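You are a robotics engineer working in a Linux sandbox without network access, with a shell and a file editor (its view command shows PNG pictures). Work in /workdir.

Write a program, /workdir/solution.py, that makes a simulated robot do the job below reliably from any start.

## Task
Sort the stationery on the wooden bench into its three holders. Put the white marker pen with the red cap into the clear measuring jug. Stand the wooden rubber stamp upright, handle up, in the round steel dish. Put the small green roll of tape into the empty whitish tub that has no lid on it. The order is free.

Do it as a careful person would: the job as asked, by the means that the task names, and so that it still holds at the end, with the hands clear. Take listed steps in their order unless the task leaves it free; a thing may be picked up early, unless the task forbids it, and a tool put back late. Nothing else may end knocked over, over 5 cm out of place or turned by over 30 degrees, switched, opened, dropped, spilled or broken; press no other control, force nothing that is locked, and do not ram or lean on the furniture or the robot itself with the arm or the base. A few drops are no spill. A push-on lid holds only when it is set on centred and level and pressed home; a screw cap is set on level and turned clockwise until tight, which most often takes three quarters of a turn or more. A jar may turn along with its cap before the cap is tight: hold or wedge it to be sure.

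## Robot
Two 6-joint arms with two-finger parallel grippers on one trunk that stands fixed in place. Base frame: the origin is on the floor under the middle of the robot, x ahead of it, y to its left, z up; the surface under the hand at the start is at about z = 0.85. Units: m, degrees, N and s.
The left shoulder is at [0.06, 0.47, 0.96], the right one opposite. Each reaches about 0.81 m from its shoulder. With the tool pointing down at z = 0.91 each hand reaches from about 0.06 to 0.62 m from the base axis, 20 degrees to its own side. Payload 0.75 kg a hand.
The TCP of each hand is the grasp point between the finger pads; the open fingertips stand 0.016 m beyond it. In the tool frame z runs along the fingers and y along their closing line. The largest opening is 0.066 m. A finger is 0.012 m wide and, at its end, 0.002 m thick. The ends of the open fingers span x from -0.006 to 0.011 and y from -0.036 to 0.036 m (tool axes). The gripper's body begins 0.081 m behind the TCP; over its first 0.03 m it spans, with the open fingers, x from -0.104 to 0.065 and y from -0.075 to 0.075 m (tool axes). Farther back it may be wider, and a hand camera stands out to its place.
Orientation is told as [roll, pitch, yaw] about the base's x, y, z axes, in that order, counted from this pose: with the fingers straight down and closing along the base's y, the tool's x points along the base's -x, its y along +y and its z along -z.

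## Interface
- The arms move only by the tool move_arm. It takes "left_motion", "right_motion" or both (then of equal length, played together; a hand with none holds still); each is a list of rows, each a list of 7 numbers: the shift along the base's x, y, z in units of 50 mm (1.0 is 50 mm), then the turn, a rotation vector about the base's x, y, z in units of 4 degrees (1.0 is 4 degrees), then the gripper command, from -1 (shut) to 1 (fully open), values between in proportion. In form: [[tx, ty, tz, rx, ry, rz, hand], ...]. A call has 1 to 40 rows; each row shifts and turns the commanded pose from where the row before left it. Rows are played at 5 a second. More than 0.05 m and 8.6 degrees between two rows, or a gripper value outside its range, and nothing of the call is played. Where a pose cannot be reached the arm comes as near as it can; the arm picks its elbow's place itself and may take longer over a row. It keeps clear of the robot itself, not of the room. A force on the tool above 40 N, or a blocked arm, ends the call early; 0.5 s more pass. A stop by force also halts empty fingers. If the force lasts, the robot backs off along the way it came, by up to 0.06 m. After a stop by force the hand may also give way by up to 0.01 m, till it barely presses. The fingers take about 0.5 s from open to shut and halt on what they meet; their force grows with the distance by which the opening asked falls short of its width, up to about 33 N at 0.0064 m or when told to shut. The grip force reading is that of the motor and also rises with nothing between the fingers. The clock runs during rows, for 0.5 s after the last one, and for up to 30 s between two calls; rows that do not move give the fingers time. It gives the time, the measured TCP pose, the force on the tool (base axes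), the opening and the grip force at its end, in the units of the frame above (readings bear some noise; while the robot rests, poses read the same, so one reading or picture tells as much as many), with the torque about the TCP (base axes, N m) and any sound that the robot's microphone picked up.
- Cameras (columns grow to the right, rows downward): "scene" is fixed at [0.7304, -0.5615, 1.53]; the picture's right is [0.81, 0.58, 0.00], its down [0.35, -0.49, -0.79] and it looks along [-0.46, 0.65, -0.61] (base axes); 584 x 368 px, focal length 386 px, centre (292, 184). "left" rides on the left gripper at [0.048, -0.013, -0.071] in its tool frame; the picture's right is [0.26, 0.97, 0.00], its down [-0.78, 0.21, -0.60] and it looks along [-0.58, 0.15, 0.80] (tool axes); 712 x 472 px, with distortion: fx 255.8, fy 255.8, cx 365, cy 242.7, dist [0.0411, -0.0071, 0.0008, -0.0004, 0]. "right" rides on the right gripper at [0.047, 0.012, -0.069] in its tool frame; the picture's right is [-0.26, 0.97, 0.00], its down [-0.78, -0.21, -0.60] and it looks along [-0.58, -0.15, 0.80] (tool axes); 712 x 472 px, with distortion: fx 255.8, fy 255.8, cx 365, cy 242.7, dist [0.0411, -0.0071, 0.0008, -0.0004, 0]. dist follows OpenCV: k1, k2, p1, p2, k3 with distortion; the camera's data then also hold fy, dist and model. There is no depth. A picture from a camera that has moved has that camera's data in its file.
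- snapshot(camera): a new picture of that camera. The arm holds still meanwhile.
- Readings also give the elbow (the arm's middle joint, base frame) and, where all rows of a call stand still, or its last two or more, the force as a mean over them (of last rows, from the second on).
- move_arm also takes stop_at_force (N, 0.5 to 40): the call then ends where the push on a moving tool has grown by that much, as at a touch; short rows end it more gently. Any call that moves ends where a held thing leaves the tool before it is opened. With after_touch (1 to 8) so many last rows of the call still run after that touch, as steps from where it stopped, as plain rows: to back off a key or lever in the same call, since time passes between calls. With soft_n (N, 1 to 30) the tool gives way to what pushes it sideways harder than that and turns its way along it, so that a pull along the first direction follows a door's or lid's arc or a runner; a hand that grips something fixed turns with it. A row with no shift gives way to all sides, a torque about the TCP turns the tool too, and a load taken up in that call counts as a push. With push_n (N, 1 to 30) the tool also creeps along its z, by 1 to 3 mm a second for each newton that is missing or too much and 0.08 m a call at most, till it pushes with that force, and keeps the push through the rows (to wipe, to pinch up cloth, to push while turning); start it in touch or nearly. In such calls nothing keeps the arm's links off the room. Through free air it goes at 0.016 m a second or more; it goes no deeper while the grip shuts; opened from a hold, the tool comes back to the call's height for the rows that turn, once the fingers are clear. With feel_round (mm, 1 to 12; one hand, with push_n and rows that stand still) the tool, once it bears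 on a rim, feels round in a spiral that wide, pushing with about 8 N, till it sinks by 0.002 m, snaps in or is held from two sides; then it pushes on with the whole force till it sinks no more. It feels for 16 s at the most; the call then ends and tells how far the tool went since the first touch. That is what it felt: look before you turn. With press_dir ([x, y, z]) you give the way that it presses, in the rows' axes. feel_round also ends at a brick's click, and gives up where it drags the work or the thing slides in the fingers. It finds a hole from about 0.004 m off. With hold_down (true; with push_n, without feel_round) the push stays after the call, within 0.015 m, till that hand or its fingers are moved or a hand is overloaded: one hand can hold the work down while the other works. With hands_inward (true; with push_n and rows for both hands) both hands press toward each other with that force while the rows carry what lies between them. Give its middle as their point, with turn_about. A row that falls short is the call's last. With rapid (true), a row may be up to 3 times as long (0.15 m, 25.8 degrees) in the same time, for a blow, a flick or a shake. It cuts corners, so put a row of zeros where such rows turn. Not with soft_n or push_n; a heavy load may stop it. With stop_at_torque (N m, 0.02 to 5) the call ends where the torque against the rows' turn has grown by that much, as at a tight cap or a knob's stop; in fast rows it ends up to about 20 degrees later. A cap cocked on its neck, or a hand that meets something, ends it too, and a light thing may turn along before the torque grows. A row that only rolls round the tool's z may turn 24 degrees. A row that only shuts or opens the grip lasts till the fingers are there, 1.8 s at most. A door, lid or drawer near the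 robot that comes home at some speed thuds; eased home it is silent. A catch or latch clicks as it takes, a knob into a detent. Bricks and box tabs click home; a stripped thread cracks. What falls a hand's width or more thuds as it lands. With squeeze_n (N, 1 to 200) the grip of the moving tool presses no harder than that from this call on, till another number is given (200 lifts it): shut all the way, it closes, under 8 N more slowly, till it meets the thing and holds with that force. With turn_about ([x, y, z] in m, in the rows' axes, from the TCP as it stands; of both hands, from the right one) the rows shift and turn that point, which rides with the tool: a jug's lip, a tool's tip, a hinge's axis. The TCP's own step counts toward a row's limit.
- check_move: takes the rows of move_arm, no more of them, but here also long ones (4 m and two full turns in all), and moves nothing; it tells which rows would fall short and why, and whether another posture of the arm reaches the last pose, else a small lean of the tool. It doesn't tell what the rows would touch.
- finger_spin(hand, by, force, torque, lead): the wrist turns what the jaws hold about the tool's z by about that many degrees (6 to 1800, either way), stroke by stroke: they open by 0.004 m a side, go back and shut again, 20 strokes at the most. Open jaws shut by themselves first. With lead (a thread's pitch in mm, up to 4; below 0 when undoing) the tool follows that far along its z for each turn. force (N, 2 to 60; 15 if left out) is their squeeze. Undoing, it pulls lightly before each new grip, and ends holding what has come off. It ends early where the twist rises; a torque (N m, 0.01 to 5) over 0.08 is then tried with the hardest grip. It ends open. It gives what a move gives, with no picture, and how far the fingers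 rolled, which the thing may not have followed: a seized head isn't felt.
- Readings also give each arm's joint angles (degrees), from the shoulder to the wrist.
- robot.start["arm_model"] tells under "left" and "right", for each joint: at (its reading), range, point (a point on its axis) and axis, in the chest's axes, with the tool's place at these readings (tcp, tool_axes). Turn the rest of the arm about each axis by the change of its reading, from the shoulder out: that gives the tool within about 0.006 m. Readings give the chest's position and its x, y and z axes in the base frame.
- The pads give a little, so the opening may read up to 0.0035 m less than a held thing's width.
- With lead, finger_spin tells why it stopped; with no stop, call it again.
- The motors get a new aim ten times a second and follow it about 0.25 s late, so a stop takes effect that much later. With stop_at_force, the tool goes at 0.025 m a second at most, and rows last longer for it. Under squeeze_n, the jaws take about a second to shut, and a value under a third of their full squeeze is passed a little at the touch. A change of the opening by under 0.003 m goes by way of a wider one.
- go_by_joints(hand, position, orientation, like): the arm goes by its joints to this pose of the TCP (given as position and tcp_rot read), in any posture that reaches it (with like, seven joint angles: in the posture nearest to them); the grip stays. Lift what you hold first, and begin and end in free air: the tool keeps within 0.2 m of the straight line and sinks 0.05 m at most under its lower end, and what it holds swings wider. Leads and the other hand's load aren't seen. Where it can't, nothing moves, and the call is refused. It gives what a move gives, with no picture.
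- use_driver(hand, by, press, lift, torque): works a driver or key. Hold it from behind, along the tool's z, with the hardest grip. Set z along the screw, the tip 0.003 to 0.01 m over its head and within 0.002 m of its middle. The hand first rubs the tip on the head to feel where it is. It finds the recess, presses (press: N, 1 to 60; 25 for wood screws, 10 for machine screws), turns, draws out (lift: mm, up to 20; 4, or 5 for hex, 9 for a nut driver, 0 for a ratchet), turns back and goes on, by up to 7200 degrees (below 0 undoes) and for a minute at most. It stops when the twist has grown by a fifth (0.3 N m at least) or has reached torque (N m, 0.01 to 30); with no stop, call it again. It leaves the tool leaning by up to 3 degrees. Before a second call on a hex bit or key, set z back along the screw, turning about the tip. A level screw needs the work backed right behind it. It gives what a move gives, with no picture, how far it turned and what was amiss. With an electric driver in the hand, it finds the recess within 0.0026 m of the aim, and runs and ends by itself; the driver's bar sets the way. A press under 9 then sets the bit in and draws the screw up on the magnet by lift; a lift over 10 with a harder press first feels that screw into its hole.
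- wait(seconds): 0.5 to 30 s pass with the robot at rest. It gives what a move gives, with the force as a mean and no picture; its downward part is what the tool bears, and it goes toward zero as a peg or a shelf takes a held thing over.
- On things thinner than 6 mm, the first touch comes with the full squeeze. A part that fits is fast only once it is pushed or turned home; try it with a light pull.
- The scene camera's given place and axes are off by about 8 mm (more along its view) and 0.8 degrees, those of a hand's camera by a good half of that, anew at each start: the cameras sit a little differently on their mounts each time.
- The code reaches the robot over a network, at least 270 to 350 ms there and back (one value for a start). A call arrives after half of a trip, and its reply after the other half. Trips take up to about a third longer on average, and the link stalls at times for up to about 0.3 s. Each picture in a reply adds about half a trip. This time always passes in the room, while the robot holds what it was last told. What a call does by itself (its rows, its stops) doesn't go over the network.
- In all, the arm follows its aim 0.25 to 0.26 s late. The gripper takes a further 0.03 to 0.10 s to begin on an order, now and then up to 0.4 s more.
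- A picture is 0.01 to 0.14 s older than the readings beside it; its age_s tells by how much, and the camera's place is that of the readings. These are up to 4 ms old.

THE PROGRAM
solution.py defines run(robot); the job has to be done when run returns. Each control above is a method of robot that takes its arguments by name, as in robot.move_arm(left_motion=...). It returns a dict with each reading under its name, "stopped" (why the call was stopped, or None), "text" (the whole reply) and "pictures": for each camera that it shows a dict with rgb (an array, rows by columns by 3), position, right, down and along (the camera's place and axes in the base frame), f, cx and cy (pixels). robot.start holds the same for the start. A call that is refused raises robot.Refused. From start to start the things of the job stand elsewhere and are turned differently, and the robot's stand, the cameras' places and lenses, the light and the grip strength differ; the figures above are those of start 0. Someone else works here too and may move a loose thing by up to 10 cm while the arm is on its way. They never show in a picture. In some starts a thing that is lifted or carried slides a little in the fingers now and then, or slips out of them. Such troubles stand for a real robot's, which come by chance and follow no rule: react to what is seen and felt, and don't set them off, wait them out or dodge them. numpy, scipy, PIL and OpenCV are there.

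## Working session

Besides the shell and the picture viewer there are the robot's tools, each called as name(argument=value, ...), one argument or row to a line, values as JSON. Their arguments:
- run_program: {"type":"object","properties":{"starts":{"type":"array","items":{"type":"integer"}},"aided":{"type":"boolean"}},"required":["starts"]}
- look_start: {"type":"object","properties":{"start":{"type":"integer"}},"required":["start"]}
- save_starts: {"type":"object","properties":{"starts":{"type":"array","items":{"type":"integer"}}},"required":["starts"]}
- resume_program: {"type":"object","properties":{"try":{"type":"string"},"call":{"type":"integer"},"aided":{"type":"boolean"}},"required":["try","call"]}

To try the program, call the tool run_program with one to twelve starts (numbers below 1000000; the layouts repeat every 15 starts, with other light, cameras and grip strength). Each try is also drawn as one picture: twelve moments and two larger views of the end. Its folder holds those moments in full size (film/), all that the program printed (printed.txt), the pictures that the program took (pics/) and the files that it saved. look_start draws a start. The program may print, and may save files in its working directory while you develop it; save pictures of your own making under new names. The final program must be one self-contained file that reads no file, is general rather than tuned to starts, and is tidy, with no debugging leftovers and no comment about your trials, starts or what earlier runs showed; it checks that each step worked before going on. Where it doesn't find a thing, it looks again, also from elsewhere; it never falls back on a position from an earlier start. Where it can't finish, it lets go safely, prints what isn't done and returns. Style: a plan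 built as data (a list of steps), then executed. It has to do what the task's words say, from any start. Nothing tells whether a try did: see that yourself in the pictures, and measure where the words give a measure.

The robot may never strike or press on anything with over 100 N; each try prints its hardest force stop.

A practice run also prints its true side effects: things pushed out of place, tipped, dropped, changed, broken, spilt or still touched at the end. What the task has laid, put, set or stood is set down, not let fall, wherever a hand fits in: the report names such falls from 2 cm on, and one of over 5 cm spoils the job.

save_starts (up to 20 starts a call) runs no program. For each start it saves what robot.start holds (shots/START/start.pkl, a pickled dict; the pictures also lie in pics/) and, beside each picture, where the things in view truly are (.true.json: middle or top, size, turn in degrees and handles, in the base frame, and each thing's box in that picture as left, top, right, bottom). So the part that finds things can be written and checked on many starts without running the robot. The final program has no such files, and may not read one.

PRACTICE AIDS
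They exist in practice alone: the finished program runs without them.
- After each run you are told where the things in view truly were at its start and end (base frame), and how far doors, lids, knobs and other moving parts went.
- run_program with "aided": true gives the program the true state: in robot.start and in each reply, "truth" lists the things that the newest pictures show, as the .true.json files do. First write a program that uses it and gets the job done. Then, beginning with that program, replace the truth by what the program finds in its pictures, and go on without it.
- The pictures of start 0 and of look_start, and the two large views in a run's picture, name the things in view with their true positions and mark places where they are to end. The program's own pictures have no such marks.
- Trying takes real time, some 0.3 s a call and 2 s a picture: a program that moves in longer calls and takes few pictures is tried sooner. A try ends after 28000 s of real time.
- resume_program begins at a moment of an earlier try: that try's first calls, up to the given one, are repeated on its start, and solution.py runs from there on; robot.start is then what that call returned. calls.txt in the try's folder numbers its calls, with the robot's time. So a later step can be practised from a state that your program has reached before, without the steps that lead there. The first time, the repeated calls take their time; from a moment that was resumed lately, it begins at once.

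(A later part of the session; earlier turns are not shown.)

```bash
cd /workdir && cmp solution.py tmp/clean_027.py && echo same && wc -l solution.py parts/*.py && cat parts/55_watch.py
```

```text
same
  1668 solution.py
    29 parts/00_head.py
   134 parts/10_geom.py
   166 parts/15_shapes.py
   167 parts/20_view.py
   250 parts/30_find.py
   220 parts/40_plan.py
    90 parts/50_arm.py
   111 parts/55_watch.py
   501 parts/60_work.py
  3336 total


# ---------------------------------------------------------------- keeping track of things

ANY_WAY = np.diag([12, 12, 20, 1, 1, 0.7])


def distance_between(shape, first, second):
    """How far a thing has moved between two poses."""
    corners = np.zeros((1, 3)) if shape in VESSELS else shape.middle[None] if shape.is_round else shape.corners
    return np.linalg.norm(carried(first @ shape.twins, corners) - carried(second, corners), axis=-1).max(1).min()


def patch(spot, half, z):
    """A level square of points round a spot."""
    x, y = np.mgrid[-half:half:0.004, -half:half:0.004]
    return np.stack([x + spot[0], y + spot[1], np.full_like(x, z)], -1)


def unblocked(sights, layout, shape, spot):
    """The pictures without the vessels that stand before a spot; a vessel that it lies in shows its mouth."""
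    result = []
    for sight in sights:
        view = sight.view
        hidden = np.zeros_like(sight.free)
        for other, frame in layout.frames.items():
            if other is shape or other.wall is None:
                continue
            wall = carried(frame, other.wall)
            if other.contains(frame, spot):
                hidden += covered(view, [wall]) * (1 - covered(view, [wall[len(wall) // 2:]]))
            elif shape is JUG or np.hypot(*(frame[:3, 3] - view.eye)[:2]) < np.hypot(*(spot - view.eye)[:2]):
                hidden += covered(view, [wall])
        result.append(sight.without(hidden.clip(0, 1)))
    return result


def find_on_bench(shape, sights, layout):
    if shape is JUG:
        sights = unblocked(sights, layout, shape, np.zeros(3))
    found = find(shape, sights, bench_grid(0.004, 0.9 if shape in VESSELS else 0.8), shape.rests, 6)
    if shape is JUG or shape in THINGS and layout.vessel_at(shape.centre(found.frame)) is None:
        sights = unblocked(sights, layout, shape, found.frame[:3, 3])
        return fit(shape, found.frame, sights, on_the_level(shape), (0.004, 0.002))
    return found


def find_in(vessel, thing, sights, layout):
    """The best fit of a thing inside a vessel, in any attitude."""
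    def inside(found):
        return vessel.contains(layout.frames[vessel], thing.centre(found.frame))

    floor = layout.frames[vessel][:3, 3] + UP * vessel.floor
    sights = unblocked(sights, layout, thing, floor)
    rough = rough_fits(thing, sights, patch(floor, 0.08, floor[2]), thing.rests + thing.leanings, 2)
    for leaning in thing.leanings:
        across = pose(floor, turn(2, np.arange(12) * 30 * DEG)) @ shifted(leaning, -thing.centre(leaning) * [1, 1, 0])
        rough += [fit(thing, frame, sights, on_the_level(thing), (0.014, 0.007)) for frame in across]
    if thing in layout.frames:
        rough.append(fit(thing, layout.frames[thing], sights, ANY_WAY, (0.012, 0.006)))
    found = refined(thing, list(filter(inside, rough)) or rough, sights, ANY_WAY)
    return found if inside(found) else Sighting(found.frame, 0, found.seen)


def track(shape, sights, layout):
    """Follow a thing from where it last stood: its sighting, which is poor if it is hidden or gone."""
    frame = layout.frames[shape]
    if shape in VESSELS:
        sights = [sight for sight in sights if unit(sight.view.eye - frame[:3, 3])[2] > np.sin(17 * DEG)]
    sights = unblocked(sights, layout, shape, frame[:3, 3])
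    if shape in THINGS and layout.vessel_at(shape.centre(frame)):
        return fit(shape, frame, sights, ANY_WAY, (0.004, 0.002))
    rest = min(shape.rests, key=lambda rest: np.linalg.norm(abs(rest[2, :3]) - abs(frame[2, :3])))
    frame = shifted(frame, UP * (BENCH_Z + rest[2, 3] - frame[2, 3]))
    stayed = fit(shape, frame, sights, on_the_level(shape), (0.006, 0.003, 0.002))
    if stayed.seen < 0.4:
        return stayed
    moved = find(shape, sights, patch(frame[:3, 3], 0.2, BENCH_Z), [rest], 3)
    return moved if moved.merit > max(shape.least_score, 1.3 * stayed.score) else stayed


def in_the_fingers(shape, held, tool, sights):
    """Where a held thing is: as before, unless it has plainly slid or swung about the line between the pads."""
    x, y, z = tool[:3, :3].T
    pads = tool[:3, 3] + 0.008 * z
    lever = carried(tool @ held, shape.corners).mean(0) - pads
    freedom = np.array([[0, 0, 0, *slide] for slide in (0.5 * x, 0.5 * z, 0.2 * y)]
                       + [[*swing, *np.cross(swing, lever)] for swing in (15 * y, 3 * x, 3 * z)])
    stayed = fit(shape, tool @ held, sights, freedom, (0.002,))
    missed = stayed.seen > 1 and stayed.score < 0.35 * shape.least_score
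    angles = [0, *either_way(18, 40), *(either_way(65, 90, 115) if missed else [])]
    swings = pose(pads, tool[:3, :3] @ turn(1, np.radians(angles))) @ pose((0, 0, -0.008)) @ held
    slid = refined(shape, [fit(shape, frame, sights, freedom, (0.012, 0.006)) for frame in swings], sights, freedom)
    if slid.merit > max(0.7 * shape.least_score, stayed.score + 0.08):
        return slid
    return Sighting(tool @ held, stayed.score, stayed.seen)


def bare_spots(sights, layout):
    """Spots near the robot, and between the things, with nothing but wood round them."""
    grid = bench_grid(0.01)
    strange = []
    for sight in sights:
        pixels = sight.view.project(grid)
        unlike_wood = ramp(abs(sample(sight.tints, pixels)[..., :2] / [0.3, 0.15]).max(-1), 0.6, 1.2)
        strange.append(np.where(sample(sight.free, pixels) > 0.9, unlike_wood, np.nan))
    strange = np.ma.median(np.ma.masked_invalid(strange), axis=0).filled(1)
    spots, clutter = grid[::4, ::4], ndimage.uniform_filter(strange, 13)[::4, ::4]
    sides = [frame[1, 3] for frame in layout.frames.values()]
    return spots[(clutter < 0.08) & (abs(spots[..., 0] - 0.4) < 0.11)
                 & (spots[..., 1] > min(sides, default=0)) & (spots[..., 1] < max(sides, default=0))]
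```

```bash
cd /workdir; ls
```

```text
dev
parts
pics
runs
shots
solution.py
start0
tmp
```

```bash
cd /workdir && cat parts/60_work.py
```

```text
# ---------------------------------------------------------------- the work

@dataclass(eq=False)
class Job:
    """A thing and the vessel that it goes into."""

    thing: Shape
    vessel: Shape
    rest: np.ndarray      # the thing's pose on the vessel's floor
    lean: float           # how far the tool may lean as it brings the thing; with none it has to stand upright
    least_score: float    # of its outline, to count as seen in the vessel

    def __str__(self):
        return f"the {self.thing.name} into the {self.vessel.name}"

    def berth(self, layout):
        vessel = self.vessel
        (foot, _), (mouth, _), half = vessel.shells[0]
        return Berth(layout.frames[vessel][:3, 3] + UP * vessel.floor, vessel.top - vessel.floor,
                     (foot - half, mouth - half), self.thing.centre(self.rest)[2],
                     self.lean, None if self.lean else np.eye(3))


@dataclass
class Load:
    """A thing as a hand holds it, or is to hold it."""

    arm: Arm
    job: Job
    hold: Hold
    held: np.ndarray    # the thing's pose in the tool's frame
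    release: Release = None    # its way into the vessel, as last planned

    @property
    def thing(self):
        return self.job.thing


# Poses as x, y, z and, in degrees, the heading, lean and roll of the fingers.
PARKED = {"left": (0.36, 0.48, 1.22, -70, 55, 180), "right": (0.36, -0.48, 1.22, 70, 55, 180)}
SURVEY = {
    "left": [(0.45, 0.5, 1.16, 30, 40, 165), (0.4, 0.25, 1.2, 15, 40, 165), (0.3, 0.05, 1.12, -105, 10, 90),
             (0.45, 0.45, 1.16, -75, 40, 150), (0.5, 0.4, 1.2, -45, 30, 180), (0.4, 0.65, 1.24, -30, 40, -150)],
    "right": [(0.5, -0.15, 1.2, 15, 40, 165), (0.4, -0.2, 1.24, -15, 40, -165), (0.35, -0.45, 1.16, 75, 20, 30),
              (0.35, -0.25, 1.16, -45, 40, 150), (0.55, -0.35, 1.16, 75, 40, -120), (0.35, -0.05, 1.2, 60, 40, -150)]}
SURVEY_SHIFTS = [(0, 0, 0, 0, 0, 0), (-0.04, 0.05, 0, 0, 5, 0), (-0.03, -0.05, 0, 0, 5, 0)]    # one for each tour
DETOUR = 14.0    # the cost of laying a thing down on the way to take a new grip
BLIND = 10.0     # the cost of gripping with a hand whose camera is of no use
REPEAT = 1.5     # the cost of a hold for each time that it has been used already


class Worker:
    """The robot at its bench, and what it knows about the things there."""

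    def __init__(self, robot):
        self.robot = robot
        self.calibration = Calibration(robot.start)
        self.arms = {hand: Arm(robot, hand, self.calibration) for hand in HANDS}
        self.layout = Layout()
        self.wood = {}          # the bench's tint in each camera that shows it
        self.spots = np.zeros((0, 3))    # where a thing can be laid down
        self.shifts = cycle(SURVEY_SHIFTS)
        self.load = None
        self.used = Counter()   # how often each hold was used
        self.way_out = None     # an arm that is down among the things, and its way back up
        self.doubtful = set()   # things that are not quite where the layout has them
        self.faint = set()      # things that were missed once in this move, and need not be missed again
        self.expected = set(VESSELS)    # things that must be on the bench, so that a faint sighting will do
        self.sorted = {}        # things that were seen in their vessels
        self.checked = set()    # those of them that nothing can have disturbed since

    # ---- moving

    def travel(self, arm, goal):
        """Take an arm to a posture, over whatever stands between."""
        loaded = self.load and self.load.arm is arm
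        corners = carried(self.load.held, self.load.thing.corners) if loaded else np.zeros((0, 3))
        if abs(goal - arm.joints).max() > 2.5 * DEG:
            arm.glide(self.layout.route(arm.kinematics, arm.joints, goal, round(arm.opening, 3), corners),
                      0.12 if loaded else 0.18)

    def go_to(self, arm, place):
        self.travel(arm, arm.nominal.inverse(pose(place[:3], tool_axes(*np.radians(place[3:]))))[0])

    def park(self, but=None):
        for hand, arm in self.arms.items():
            if arm is not but:
                self.go_to(arm, PARKED[hand])

    def descend(self, arm, way, needed):
        """Go down a way, given from its lower end, and stay there if nothing has changed meanwhile."""
        self.way_out = arm, way
        arm.follow(way[::-1])
        arm.ease_off()
        if self.watch(needed):
            return True
        self.back_out()
        return False

    def back_out(self):
        if self.way_out:
            (arm, way), self.way_out = self.way_out, None
            arm.follow([tool for tool in way[:-1] if tool[2, 3] > arm.tool[2, 3] + 0.008] + [way[-1]])

    # ---- looking

    def photograph(self, camera):
        picture = self.robot.snapshot(camera=camera)["pictures"][camera]
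        view = View(picture, camera, {hand: (arm.joints, arm.opening) for hand, arm in self.arms.items()})
        self.calibration.place(view)
        return view

    def sight(self, view):
        parts = [part for hand, (joints, opening) in view.arms.items()
                 for part in robot_parts(self.calibration.arm(hand), joints, opening, hand == view.camera)]
        return Sight(view, self.wood[view.camera], parts)

    def past_load(self, sight):
        """A picture without what the hand holds."""
        if not self.load:
            return sight
        tool = self.load.arm.kinematics.forward(sight.view.arms[self.load.arm.hand][0])
        return sight.without(covered(sight.view, self.load.thing.solids(tool @ self.load.held)))

    def sights(self, views):
        return [self.past_load(self.sight(view)) for view in views if view.camera in self.wood]

    def tour(self):
        """Pictures of the whole bench from all cameras."""
        self.park()
        views, shift = [], next(self.shifts)
        for hand, arm in self.arms.items():
            for place in SURVEY[hand]:
                self.go_to(arm, np.add(place, shift))
                views.append(self.photograph(hand))
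            self.park()
        return views + [self.photograph("scene")]

    def look_round(self, spot):
        """Pictures of a spot from above and from two sides, taken by the nearest hand that sees."""
        arm = min((arm for hand, arm in self.arms.items() if hand in self.wood),
                  key=lambda arm: np.linalg.norm(arm.nominal.shoulder - spot))
        self.park(but=arm)
        views, target = [], np.append(spot[:2], BENCH_Z + 0.06)
        for joints in self.layout.viewpoints(arm.kinematics, target, 0.29 if self.load else 0.2):
            self.travel(arm, joints)
            views.append(self.photograph(arm.hand))
        return self.sights(views + [self.photograph("scene")] if views else self.tour())

    def update(self, shape, frame):
        """Note a thing's new pose; a vessel takes along what it holds."""
        frames = self.layout.frames
        for thing, vessel in self.sorted.items():
            if vessel is shape:
                frames[thing] = shifted(frames[thing], (frame - frames[shape])[:3, 3])
        frames[shape] = frame

    def watch(self, needed=None):
        """Look from where the cameras are. Tells whether all things are about where they were."""
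        sights = [self.sight(self.photograph(camera)) for camera in self.wood]
        steady = True
        if self.load:
            load, tool = self.load, self.load.arm.tool
            if load.arm.opening < 0.005:
                raise Trouble(f"the {load.thing.name} has slipped out")
            found = in_the_fingers(load.thing, load.held, tool, unblocked(sights, self.layout, load.thing, tool[:3, 3]))
            steady = distance_between(load.thing, found.frame, tool @ load.held) < 0.008
            load.held = np.linalg.inv(tool) @ found.frame
        sights = [self.past_load(sight) for sight in sights]
        for shape, frame in list(self.layout.frames.items()):
            if shape in self.sorted:
                continue
            found = track(shape, sights, self.layout)
            seen = found.merit > shape.least_score
            moved = seen and distance_between(shape, found.frame, frame) > (0.012 if shape is needed else 0.016)
            absent = found.seen > 0.6 and found.score < 0.4 * shape.least_score and shape in (needed, *VESSELS)
            if moved or seen and shape is needed:
                self.update(shape, found.frame)
            if moved or absent and shape not in self.faint:
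                self.doubtful.add(shape)
            if absent:
                self.faint.add(shape)
        return steady and not self.doubtful

    def settle_doubts(self):
        """Take a close look at each thing that has been moved, or was seen but faintly."""
        while self.doubtful:
            shape = self.doubtful.pop()
            self.checked.clear()
            found = track(shape, self.look_round(self.layout.frames[shape][:3, 3]), self.layout)
            if found.merit > shape.least_score * (0.7 if shape in self.expected else 1):
                self.update(shape, found.frame)
            elif shape in THINGS:
                del self.layout.frames[shape]
                self.expected.add(shape)
            else:
                raise Trouble(f"the {shape.name} is gone from its place")

    def take_stock(self, sights):
        """Find all vessels, and all things that lie on the bench."""
        self.doubtful.clear()
        for shape in VESSELS + THINGS:
            if shape in self.sorted or self.load and self.load.thing is shape:
                continue
            found = find_on_bench(shape, sights, self.layout)
            in_vessel = shape in THINGS and self.layout.vessel_at(shape.centre(found.frame))
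            if found.merit > 0.55 * shape.least_score and not in_vessel:
                self.update(shape, found.frame)
                if found.merit < shape.least_score * (1.4 if shape in THINGS else 1):
                    self.doubtful.add(shape)
            elif shape in THINGS:
                self.layout.frames.pop(shape, None)

    def calibrate(self):
        """Calibrate the robot on pictures of the bench, and find the things in them."""
        views = self.tour()
        for view in views:
            self.calibration.add(view)
        cameras = list(filter(self.calibration.has_tied, ("scene", *HANDS)))
        if self.calibration.solve() > 1 or len(cameras) < 2:
            raise Trouble("the pictures of the bench do not agree")
        for view in views:
            self.calibration.place(view)
        self.wood = {camera: wood_tint([view for view in views if view.camera == camera]) for camera in cameras}
        sights = self.sights(views)
        self.take_stock(sights)
        self.spots = bare_spots(sights, self.layout)

    def look_into(self, vessel, job):
        """Look for a job's thing in a vessel, and note whether it is where it belongs."""
        sights = self.look_round(self.layout.frames[vessel][:3, 3])
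        found = track(vessel, sights, self.layout)
        if found.merit > 0.7 * vessel.least_score:
            self.update(vessel, found.frame)
        found = find_in(vessel, job.thing, sights, self.layout)
        self.sorted.pop(job.thing, None)
        self.checked.discard(job.thing)
        self.layout.frames.pop(job.thing, None)
        if found.merit > job.least_score:
            self.layout.frames[job.thing] = found.frame
            if vessel is job.vessel and (job.lean or found.frame[2, 2] > np.cos(20 * DEG)):
                self.sorted[job.thing] = vessel
                self.checked.add(job.thing)

    # ---- choosing

    def release(self, load):
        """The best way for a load into its vessel: near the one planned last, unless that has become poor."""
        plan = partial(self.layout.without(load.thing).release,
                       load.arm.kinematics, load.thing, load.held, load.hold.loose, load.job.berth(self.layout))
        last = load.release
        releases = [plan(last.values)] if last else []
        if not last or releases[0].cost > min(last.cost + 2, DETOUR):
            releases.append(plan())
        load.release = min(releases, key=attrgetter("cost"))
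        return load.release

    def grasp(self, arm, job, hold):
        """The cost of taking a thing where it is with a hold, and the load that this gives."""
        costs = self.layout.grasp_costs(arm.kinematics, self.layout.frames[job.thing] @ hold.grips, hold.wide)
        return (costs.min() + hold.cost + REPEAT * self.used[hold] + BLIND * (arm.hand not in self.wood),
                Load(arm, job, hold, np.linalg.inv(hold.grips[costs.argmin()])))

    def whereabouts(self, thing):
        return (self.load.arm.tool if self.load else self.layout.frames[thing])[:3, 3]

    def free_spots(self, thing):
        """Some bare spots of the bench with no other thing near, the nearest first."""
        spots = self.spots[self.layout.without(thing).room(self.spots + UP * 0.03, 0.1) > 0.09]
        spots = spots[::len(spots) // 14 + 1]
        return spots[np.argsort(np.linalg.norm(spots - self.whereabouts(thing), axis=1))]

    def stopovers(self, job):
        """Poses for a thing on free spots of the bench, and what it costs to take it on from each."""
        layout, thing = self.layout.without(job.thing), job.thing
        places = pose(self.free_spots(thing)[:, None, None], turn(2, np.arange(8) * 45 * DEG)[:, None])
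        frames = (places @ np.array(thing.rests)).reshape(-1, 4, 4)
        loads = [Load(arm, job, hold, np.linalg.inv(hold.grips[0]))
                 for arm in self.arms.values() for hold in HOLDS[thing] if hold.cost < SPARE]
        endings = sorted(((self.release(load).cost + load.hold.cost, load) for load in loads), key=itemgetter(0))
        onward = np.full(len(frames), BARRED)
        for cost, load in endings:
            for grip in load.hold.grips[::3]:
                dear = onward > cost + 3
                if dear.any():
                    onward[dear] = np.minimum(onward[dear], cost + layout.grasp_costs(
                        load.arm.kinematics, frames[dear] @ grip, load.hold.wide))
        onward += 5 * np.linalg.norm(frames[:, :2, 3] - self.whereabouts(thing)[:2], axis=1)
        return (frames[:, None] @ thing.twins).reshape(-1, 4, 4), onward.repeat(len(thing.twins))

    def stopover(self, load, frames, onward):
        """The cost of laying a load down in the best of these poses and of going on, and that pose."""
        costs = self.layout.without(load.thing).grasp_costs(
            load.arm.kinematics, frames @ np.linalg.inv(load.held), load.hold.loose)
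        return min(zip(np.where(costs < BARRED, costs + onward, np.inf), frames),
                   key=itemgetter(0), default=(np.inf, None))

    def choose(self, job):
        """The best grip on a thing, be it one that takes it to its vessel by way of a stopover."""
        grasps, least, best = [], BARRED, None
        for hold, arm in product(HOLDS[job.thing], self.arms.values()):
            if hold.cost < least:
                cost, load = self.grasp(arm, job, hold)
                if cost < least:
                    grasps.append((cost, load))
                    least, best = min((least, best), (cost + self.release(load).cost, load), key=itemgetter(0))
        grasps = [(cost + DETOUR, load) for cost, load in grasps if cost + DETOUR < least]
        stopovers = grasps and self.stopovers(job)
        for cost, load in grasps:
            least, best = min((least, best), (cost + self.stopover(load, *stopovers)[0], load), key=itemgetter(0))
        if not best:
            raise Trouble(f"no hand can take {job}")
        return best

    def needs_new_grip(self):
        """Whether the load is better laid down and taken again than brought to its vessel as it is held."""
        cost = self.release(self.load).cost
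        if DETOUR < cost < BARRED:
            return cost > DETOUR + self.stopover(self.load, *self.stopovers(self.load.job))[0]
        return cost >= BARRED

    # ---- handling

    def pick_up(self, job):
        """Grip a thing, lift it, and see how it sits in the fingers."""
        thing = job.thing
        self.faint.clear()
        for _ in range(6):
            self.settle_doubts()
            if thing not in self.layout.frames:
                raise Trouble(f"the {thing.name} is not found")
            load = self.choose(job)
            arm, grip = load.arm, np.linalg.inv(load.held)
            self.park(but=arm)
            arm.set_opening(load.hold.wide)
            self.travel(arm, arm.kinematics.inverse(self.layout.hover(self.layout.frames[thing] @ grip))[0])
            if self.watch(thing):
                grasps = self.layout.frames[thing] @ thing.twins @ grip
                grasp = grasps[np.linalg.norm(rotation_between(arm.tool, grasps), axis=1).argmin()]
                if self.descend(arm, [grasp, self.layout.hover(grasp)], thing):
                    break
        else:
            raise Trouble(f"the {thing.name} does not keep still")
        frame = self.layout.frames[thing]
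        self.used[load.hold] += 1
        arm.set_opening(0)
        if abs(arm.opening - load.hold.width) > 0.006:
            arm.set_opening(load.hold.wide)
            raise Trouble(f"the fingers did not get hold of the {thing.name}")
        held = np.linalg.inv(arm.tool) @ frame
        load.held = shifted(held, [0, (load.held - held)[1, 3], 0])
        self.load = load
        self.expected.discard(thing)
        del self.layout.frames[thing]
        vessel = self.layout.vessel_at(thing.centre(frame))
        self.way_out = arm, [shifted(arm.tool, UP * (0.05 + (vessel.top - 0.03 if vessel else 0)))]
        self.back_out()
        self.watch()

    def set_down(self, plan, vessel=None):
        """Bring the load down along a release that is planned anew after each look, and let go."""
        load, arm = self.load, self.load.arm
        self.faint.clear()
        for _ in range(7):
            self.settle_doubts()
            release = plan()
            self.park(but=arm)
            self.travel(arm, arm.kinematics.inverse(release.way[-1])[0])
            if self.watch(vessel):
                release = plan()
                step = np.linalg.inv(arm.tool) @ release.way[-1]
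                in_place = np.linalg.norm(step[:3, 3]) < 0.04 and np.trace(step[:3, :3]) > 2.8
                if in_place and self.descend(arm, release.way, vessel):
                    break
        else:
            raise Trouble(f"the {load.thing.name} cannot be brought down steadily")
        self.layout.frames[load.thing], self.load = arm.tool @ load.held, None
        arm.set_opening(load.hold.loose)
        self.back_out()
        arm.set_opening(FULL_OPENING)

    def put_in(self):
        """Set the load down in its vessel, and see that it rests there."""
        load, job = self.load, self.load.job

        def plan():
            if self.release(load).cost >= BARRED:
                raise Trouble(f"this grip does not take {job}")
            return load.release

        self.set_down(plan, job.vessel)
        self.look_into(job.vessel, job)
        if job.thing not in self.sorted:
            raise Trouble(f"the {job.thing.name} is not seen to rest properly in the {job.vessel.name}")

    def lay_down(self):
        """Lay the load on the bench: where it is best taken on, else in any attitude."""
        load, thing = self.load, self.load.thing
        stopovers = self.stopovers(load.job)

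        def plan():
            cost, frame = self.stopover(load, *stopovers)
            if np.isfinite(cost):
                low = shifted(frame, UP * 0.001) @ np.linalg.inv(load.held)
                return Release(np.array([low, shifted(low, UP * 0.05)]), cost)
            for spot in self.free_spots(thing):
                release = self.layout.release(load.arm.kinematics, thing, load.held, load.hold.loose,
                                              Berth(spot, 0.005, (0.085, 0.085), 0.01, 55 * DEG))
                if release.cost < BARRED:
                    return release
            raise Trouble(f"there is no place to lay the {thing.name} down")

        self.set_down(plan)
        self.doubtful.add(thing)
        self.expected.add(thing)

    # ---- steps

    def sort(self, job):
        """Bring a thing into its vessel, unless it is there."""
        if self.load and self.load.job is not job:
            self.lay_down()
        self.settle_doubts()
        if job.vessel not in self.layout.frames:
            raise Trouble(f"the {job.vessel.name} is not found")
        if job.thing in self.sorted and job.thing not in self.checked:
            self.look_into(job.vessel, job)
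            if job.thing not in self.sorted:
                raise Trouble(f"the {job.thing.name} no longer rests properly in the {job.vessel.name}")
        for vessel in sorted(VESSELS, key=lambda vessel: vessel is not job.vessel):
            if not self.load and job.thing not in self.layout.frames and vessel in self.layout.frames:
                self.look_into(vessel, job)
        for _ in range(3):
            if job.thing in self.sorted:
                break
            if not self.load:
                self.pick_up(job)
            if self.needs_new_grip():
                self.lay_down()
            else:
                self.put_in()
        if job.thing not in self.sorted:
            raise Trouble(f"no grip takes {job}")

    def stand_back(self):
        """Empty the hands, take them clear, and see whether anything has been moved."""
        if self.load:
            self.lay_down()
        self.park()
        if self.wood and not self.watch():
            self.settle_doubts()
            self.park()

    def recover(self):
        """After a failed step: get clear of the things, and find out anew where they are."""
        self.checked.clear()
        if self.load:
            with suppress(Trouble):
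                self.load.arm.set_opening(0)
            if self.load.arm.opening < 0.005:
                self.load = None
        with suppress(Trouble):
            self.back_out()
        for arm in self.arms.values():
            if not (self.load and self.load.arm is arm):
                arm.set_opening(FULL_OPENING)
        if self.wood:
            self.take_stock(self.sights(self.tour()))


# ---------------------------------------------------------------- the plan

JOBS = [Job(STAMP, DISH, pose(), 0, 0.16),
        Job(TAPE, TUB, pose(), 35 * DEG, 0.25),
        Job(MARKER, JUG, MARKER.leanings[0], 55 * DEG, 0.2)]

# Each step is a method of the worker and its arguments. The second round makes good what failed or was disturbed.
ROUND = [(Worker.sort, job) for job in JOBS] + [(Worker.stand_back,)]
PLAN = [(Worker.calibrate,)] + 2 * ROUND
ATTEMPTS = 4


def run(robot):
    worker, failed = Worker(robot), False
    for step, *arguments in PLAN:
        for _ in range(ATTEMPTS):
            try:
                if failed:
                    worker.recover()
                step(worker, *arguments)
            except Exception as trouble:    # whatever stops one step, the rest of the plan goes on
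                print(step.__name__, *arguments, "failed:", trouble)
                failed = True
            else:
                failed = False
                break
    for job in JOBS:
        print("Done:" if job.thing in worker.checked else
              "Not confirmed:" if job.thing in worker.sorted else "Not done:", job)
```

```bash
cd /workdir && cat parts/00_head.py parts/40_plan.py parts/50_arm.py
```

```text
"""Sort the stationery: marker into the jug, stamp into the dish, tape into the tub.

The arms first photograph the bench. Its wood grain ties these pictures together and
so calibrates the joints and the cameras. Things are then found by fitting their shapes
to the pictures, and each is moved along a grasp and a release that were searched for
reach and clearance. Lengths are in metres, angles in radians unless marked as degrees.
"""
from collections import Counter
from contextlib import suppress
from copy import copy
from dataclasses import dataclass, field
from functools import cache, cached_property, partial
from itertools import cycle, product
from operator import attrgetter, itemgetter

import cv2
import numpy as np
from scipy import ndimage
from scipy.spatial.transform import Rotation

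HANDS = ("left", "right")
BENCH_Z = 0.85
UP = np.array([0.0, 0.0, 1.0])
DEG = np.pi / 180
BARRED = 100.0    # the cost of a move that must not be made


class Trouble(Exception):
    """A step did not work."""


# ---------------------------------------------------------------- planning grasps and releases

@dataclass(eq=False)
class Hold:
    """One way to grip a thing."""

    grips: np.ndarray   # the poses that the tool may take for it, in the thing's frame
    width: float        # between the shut fingers
    wide: float         # opening on the way to the thing
    loose: float        # opening that lets it go
    cost: float = 0.0


def gripping(point, tilts, depth, rolled=0, sides=24):
    """Tool poses that have a point of a thing so far beyond their TCP, from several sides of its axis.

    The tool comes down that axis, is tilted about its closing line and rolled about the thing's x (degrees).
    """
    tools = pose(point, turn(0, rolled * DEG) @ turn(1, np.radians(tilts)) @ TOOL_DOWN) @ pose((0, 0, -depth))
    return (pose(axes=turn(2, np.arange(sides) * 2 * np.pi / sides))[:, None] @ tools).reshape(-1, 4, 4)


def either_way(*values):
    return [sign * value for sign in (-1, 1) for value in values]


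SPARE = 8.0    # the cost of a hold that is meant for tight places
ALL_TILTS = either_way(*range(30, 160, 10))
HOLDS = {
    # By the cap or the tail; by the barrel; anywhere, with the fingers barely opened.
    MARKER: [Hold(gripping((0, 0, along), tilt, 0.0105, rolled), 0.018, 0.05, 0.03, cost)
             for along, rolled, cost in ((0.042, 0, 0), (-0.042, 180, 0.7)) for tilt in either_way(55, 65, 75)]
            + [Hold(gripping((0, 0, along), tilt, 0.0105), 0.018, 0.044, 0.03, 0.7)
               for along in either_way(0.025) for tilt in either_way(65, 90, 115)]
            + [Hold(gripping((0, 0, along), ALL_TILTS, 0.0105), 0.018, 0.03, 0.028, SPARE)
               for along in (-0.052, 0, 0.056)],
    # By the knob; by the neck; by an end of the block, across its width or its height.
    STAMP: [Hold(gripping((0, 0, 0.065), tilt, 0.003), 0.03, 0.064, 0.052)
            for tilt in (-115, -90, -65, -55, -45, -30, -15, 0, 15, 30, 60, 90, 115)]
           + [Hold(gripping((0, 0, 0.065), ALL_TILTS, 0.006), 0.03, 0.046, 0.044, SPARE),
              Hold(gripping((0, 0, 0.035), either_way(*range(62, 110, 9)), 0.0105), 0.015, 0.036, 0.036, SPARE)]
           + [Hold(gripping((end * 0.016, 0, 0.011), end * np.arange(70, 165, 5), 0.003, sides=2),
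                   0.03, 0.052, 0.044, SPARE) for end in (-1, 1)]
           + [Hold(gripping((end, 0, 0.01), range(-50, 51, 5), 0.005, rolled, sides=2), 0.02, 0.036, 0.032, SPARE)
              for end in either_way(0.021) for rolled in either_way(90)],
    # By the ring's wall; across its faces when it stands on edge.
    TAPE: [Hold(gripping((0, side, 0.012), tilt, 0.0105), 0.0135, 0.036, 0.023, abs(tilt) / 40)
           for side in either_way(0.0243) for tilt in (-30, -15, 0, 15)]
          + [Hold(gripping((0, -side * 0.02, 0.0095), tilt, 0.003, side * 90), 0.019, 0.04, 0.029, abs(tilt) / 10)
             for side in (-1, 1) for tilt in range(-40, 41, 20)],
}


@dataclass
class Berth:
    """Where a thing is to be set down."""

    floor: np.ndarray   # the middle of it
    rim: float          # height of the wall round it
    radii: tuple        # of that wall, at the floor and at the rim
    settled: float      # height of the thing's middle once it has come to rest
    lean: float = 0.0   # how far the tool may lean, if the thing may arrive in any attitude
    axes: np.ndarray = None    # else the thing's axes, but for a turn about the vertical

    def room(self, points):
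        """How far points keep inside the wall, as if it went on upward."""
        x, y, z = np.moveaxis(points - self.floor, -1, 0)
        return np.interp(z, (0, self.rim), self.radii) - np.hypot(x, y)


@dataclass
class Release:
    way: np.ndarray     # tool poses, from where the thing is let go up to clear of the rim
    cost: float
    values: np.ndarray = None    # of the search that found it


def crowding(clearance):
    """The cost of the points' clearances (last axis); it rises steeply toward a touch."""
    short = (np.maximum(0.01 - clearance, 0) / 0.004) ** 2
    return short.max(-1) + 0.01 * short.sum(-1) + BARRED * (clearance.min(-1) < 0.002)


def strain(joints, room):
    """The cost of ways (first axis) that near the joints' limits, stretch the elbow or twist the wrist."""
    room, stretch = room.min(0), np.maximum(1 - joints[..., 2].min(0), 0)
    return ((np.maximum(0.12 - room, 0) / 0.08)**2 + BARRED * (room < 0) + 3 * stretch**2
            + 0.07 * joints[0, :, 3]**2 + 0.02 * joints[0, :, 5]**2)


class Layout:
    """Where the things stand, and the moves that keep clear of them."""

    HOVER = 0.07

    def __init__(self, frames=()):
        self.frames = dict(frames)

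    def without(self, shape):
        return Layout((other, frame) for other, frame in self.frames.items() if other is not shape)

    def room(self, points, reach=0.03):
        """Distances of points from the nearest thing, up to reach."""
        room = np.full(points.shape[:-1], reach)
        for shape, frame in self.frames.items():
            corners = carried(frame, shape.corners)
            low, high = corners.min(0) - reach, corners.max(0) + reach
            near = points[..., 2] < high[2]
            for axis in (0, 1):
                near &= (points[..., axis] > low[axis]) & (points[..., axis] < high[axis])
            if near.any():
                room[near] = np.minimum(room[near], shape.distance((points[near] - frame[:3, 3]) @ frame[:3, :3]))
        return room

    def clearance(self, arm, joints, opening):
        """Clearances of points all over an arm; its body also keeps above the tools lying on the bench."""
        elbow, wrist, tool = arm.links(joints)
        tips = carried(tool, fingers(opening))
        body = carried(tool, HAND_POINTS)
        limb = elbow[..., None, :] + np.linspace(0, 1, 12)[:, None] * (wrist - elbow)[..., None, :]
        upper_arm = np.linalg.norm(body[..., ::8, :2] - arm.shoulder[:2], axis=-1) - 0.085
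        return np.concatenate([
            np.minimum(self.room(tips), 4 * (tips[..., 2] - BENCH_Z) + 0.008),
            np.minimum(self.room(body, 0.035) - 0.005, (body[..., 2] - BENCH_Z - 0.01) / 3),
            np.minimum(self.room(limb, 0.08), limb[..., 2] - BENCH_Z) - ARM_RADIUS, upper_arm], -1)

    def hover(self, grasp):
        return grasp @ pose((0, 0, -self.HOVER))

    def vessel_at(self, point):
        return next((vessel for vessel in VESSELS
                     if vessel in self.frames and vessel.contains(self.frames[vessel], point)), None)

    def grasp_costs(self, arm, grasps, opening):
        """What it costs to come down to each of these tool poses and to lift from it."""
        joints, room = arm.inverse(np.stack([grasps, grasps @ pose((0, 0, -0.03)), self.hover(grasps),
                                             shifted(grasps, UP * 0.05)]))
        costs = strain(joints, room)
        costs += BARRED * ((abs(joints - joints[0]).max((0, 2)) > 40 * DEG) | (grasps[:, 2, 2] > -0.3))
        able = costs < BARRED
        if able.any():
            costs[able] += crowding(np.hstack(self.clearance(arm, joints[:, able], opening)))
        return costs

    def release(self, arm, shape, held, opening, berth, near=None):
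        """The best way to bring a held thing down into a berth, searched afresh or near earlier values."""
        corners, grip = shape.corners - shape.middle, np.linalg.inv(held @ pose(shape.middle))
        axes = TOOL_DOWN @ held[:3, :3] if berth.axes is None else berth.axes
        across = unit(np.cross(berth.floor - arm.shoulder, UP))
        stations = np.array([0, 0.25, 0.5, 0.75, 1])[:, None, None]

        def ways(tries):
            """A try: shift on the floor, drop, lean, turn about the vertical, and further lean on the way up."""
            drop, turned = abs(tries[:, 2]), turn(2, tries[:, 5])
            leaning = Rotation.from_rotvec(tries[:, 3:6] * [berth.lean, berth.lean, 0]).as_matrix() @ axes
            height = drop - (leaning[:, 2] @ corners.T).min(1)
            low = pose(berth.floor, turned) @ pose(np.column_stack([tries[:, :2], height]), leaning)
            rise = np.maximum(berth.rim + 0.025 - drop, 0.03)[:, None] * UP
            bow = Rotation.from_rotvec((stations**2 * tries[:, 6:] * across).reshape(-1, 3)).as_matrix()
            return pose(low[:, :3, 3] + stations * rise, bow.reshape(5, -1, 3, 3) @ low[:, :3, :3]), height

        def cost(tries):
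            frames, height = ways(tries)
            tools = frames @ grip
            joints, room = arm.inverse(tools)
            fall = np.maximum(height - berth.settled, 0)
            costs = (strain(joints, room) + BARRED * (abs(np.diff(joints, axis=0)).max((0, 2)) > 25 * DEG)
                     + (fall / (0.014 if berth.lean else 0.003))**2 + (tries[:, 2] / 0.02)**2
                     + 0.1 * (tries[:, 3:5]**2).sum(1) + ((tries[:, :2] / 0.03)**2).sum(1)**2 + 3 * tries[:, 6]**2)
            able = costs < max(BARRED, np.quantile(costs, 0.3))
            costs[able] += crowding(np.hstack([self.clearance(arm, joints[0, able], opening),
                                               *self.room(carried(tools[1:4, able], fingers(opening)[::2])),
                                               *berth.room(carried(frames[1:, able], corners[::2])),
                                               berth.room(carried(frames[0, able], corners)) + 0.001]))
            return np.where(able, costs, costs + 10 * BARRED)

        spread = np.array([0.006, 0.006, 0.007, 0.3, 0.3, 0.3, 0.1]) * (1 if near is None else 0.3)
        if near is None:
            tries = np.random.default_rng(0).uniform(-1, 1, (1200, 7)) * [0.02, 0.02, 0.06, 1, 1, np.pi, 0.25]
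            tries[:, 6] += 0.25
            near = tries[np.argmin(cost(tries))]
        values, least = search(cost, near, spread, rounds=18, count=80)
        return Release(ways(values[None])[0][:, 0] @ grip, least, values)

    def route(self, arm, start, goal, opening, load):
        """Joints on a way between two postures, raised at the shoulder as far as the things below demand."""
        def path(first, last):
            corners = np.array([start, start - first * np.eye(6)[1], goal - last * np.eye(6)[1], goal])
            return np.vstack([np.linspace(a, b, count, endpoint=False)
                              for a, b, count in zip(corners, corners[1:], (4, 24, 4))] + [goal])

        def cost(joints):
            tools = arm.forward(joints)
            low = carried(tools, np.vstack([fingers(opening)[::4], load]))
            clearance = np.hstack([self.clearance(arm, joints, opening), self.room(low), low[..., 2] - BENCH_Z - 0.035])
            shifts = np.gradient(tools[:, :3, 3], axis=0)
            steps = np.linalg.norm(shifts, axis=1) + 0.1 * abs(np.gradient(joints, axis=0)).max(1)
            short = np.maximum(0.025 - clearance.min(1), 0)
            below = np.maximum(BENCH_Z + JUG.top + 0.03 - tools[:, 2, 3], 0)
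            return (steps @ (1 + (short / 0.004)**2 + BARRED * (short > 0.02))
                    + np.hypot(*shifts.T[:2]) @ (below / 0.04)**2 + BARRED * (joints[:, 1].min() < arm.limits[1, 0]))

        rises = np.array([0, 7, 15, 25, 38]) * DEG
        return min((path(first, last) for first in rises for last in rises), key=cost)

    def viewpoints(self, arm, target, distance, count=3):
        """Postures in which the hand's camera sees a spot: the steepest first, then from other sides."""
        heading, lean, roll = np.mgrid[0:360:30, 0:60:15, 0:360:30].reshape(3, -1) * DEG
        tools = pose(target, tool_axes(heading, lean, roll)) @ pose((0, 0, -distance))
        joints, room = arm.inverse(tools)
        able = (room > 0.12) & (abs(joints[:, 3]) < 80 * DEG) & (abs(joints[:, 5]) < 110 * DEG)
        able[able] = self.clearance(arm, joints[able], FULL_OPENING).min(-1) > 0.025
        joints, ways = joints[able], tools[able, :3, 2]
        appeal, chosen = -ways[:, 2] - 0.003 * (joints[:, [3, 5]]**2).sum(1), []
        for _ in range(min(count, len(joints))):
            chosen.append(appeal.argmax())
            appeal = np.linalg.norm(ways[:, None] - ways[chosen], axis=-1).min(1)
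        return joints[chosen]


# ---------------------------------------------------------------- moving the arms

class Arm:
    """Moves one arm through its joint angles, making up for the friction in them."""

    def __init__(self, robot, hand, calibration):
        self.robot, self.hand, self.calibration = robot, hand, calibration
        self.nominal = calibration.nominal[hand]
        self.grip = 1.0
        self.take(robot.start)
        self.command = self.joints

    def take(self, reply):
        self.joints = np.array(reply[self.hand + "_joint angles"])[Kinematics.MOVING] * DEG
        self.opening = reply[self.hand + "_gripper_width"]

    @property
    def kinematics(self):
        return self.calibration.arm(self.hand)

    @property
    def tool(self):
        return self.kinematics.forward(self.joints)

    def slack(self, joints):
        """How far friction leaves each reading above its command: after turning up, and after turning down."""
        reach = np.hypot(*(self.nominal.links(joints)[1] - self.nominal.shoulder)[:2])
        return np.array([[-0.15, 0.3, 0.0, -0.2, -0.25, -0.2],
                         [0.15, 0.5 + 4.4 * reach, 0.3 + 1.3 * reach, 0.2, 0.25, 0.2]]) * DEG

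    @property
    def easy_command(self):
        """The command under which friction alone holds the arm where it is."""
        return self.joints - self.slack(self.joints).mean(0)

    def play(self, commands):
        """Command these joint angles, one row each."""
        poses = self.nominal.forward(np.vstack([self.command, commands]))
        steps = np.hstack([np.diff(poses[:, :3, 3], axis=0) / 0.05,
                           rotation_between(poses[:-1], poses[1:]) / (4 * DEG)])
        rows = []
        for step in steps:
            parts = int(max(np.linalg.norm(step[:3]) / 0.95, np.linalg.norm(step[3:]) / 2.1)) + 1
            rows += [[*(step / parts).tolist(), self.grip]] * parts
        for first in range(0, len(rows), 40):
            reply = self.robot.move_arm(**{self.hand + "_motion": rows[first:first + 40]})
            self.take(reply)
            if reply["stopped"]:
                self.command = self.easy_command
                raise Trouble(f"the {self.hand} arm stopped: {reply['stopped']}")
        self.command = commands[-1]

    def glide(self, path, speed):
        """Follow a path of joint angles at about this speed, easing in and out."""
        path = np.vstack([self.joints, path])
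        lengths = np.maximum(np.linalg.norm(np.diff(self.nominal.forward(path)[:, :3, 3], axis=0), axis=1),
                             0.2 * abs(np.diff(path, axis=0)).max(1))
        way = np.concatenate([[0], np.cumsum(lengths + 1e-9)])
        count = int(5 * way[-1] / speed) + 3
        pace = np.minimum(np.minimum(np.arange(1, count + 1), np.arange(count, 0, -1) - 0.5), 3)
        marks = way[-1] * np.concatenate([[0], np.cumsum(pace)]) / pace.sum()
        aims = np.column_stack([np.interp(marks, way, column) for column in path.T])
        commands = [self.command]
        for before, aim in zip(aims, aims[1:]):
            high, low = aim - self.slack(aim)
            commands.append(np.where(aim > before + 1e-4, high,
                                     np.where(aim < before - 1e-4, low, np.clip(commands[-1], low, high))))
        self.play(np.array(commands[1:]))
        high, low = self.joints - self.slack(self.joints)
        last, went = aims[-1] - aims[-4], self.joints - aims[0]
        self.command = np.where((last > 1e-3) & (went > 0.003), high,
                                np.where((last < -1e-3) & (went < -0.003), low, np.clip(self.command, low, high)))

    def follow(self, tools, speed=0.06):
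        """Take the tool through these poses on straight lines."""
        tools = [self.tool, *tools]
        joints, room = self.kinematics.inverse(np.vstack([line(a, b, 7)[1:] for a, b in zip(tools, tools[1:])]))
        if room.min() < -0.06 or abs(np.diff(np.vstack([self.joints, joints]), axis=0)).max() > 30 * DEG:
            raise Trouble(f"the {self.hand} arm cannot follow a straight way")
        self.glide(joints, speed)

    def ease_off(self):
        """Stop pressing on whatever the hand has come to touch."""
        self.play(np.array([self.easy_command]))

    def set_opening(self, opening):
        self.grip = float(np.clip(2 * opening / FULL_OPENING - 1, -1, 1))
        self.play(np.array([self.command] * 3))
```

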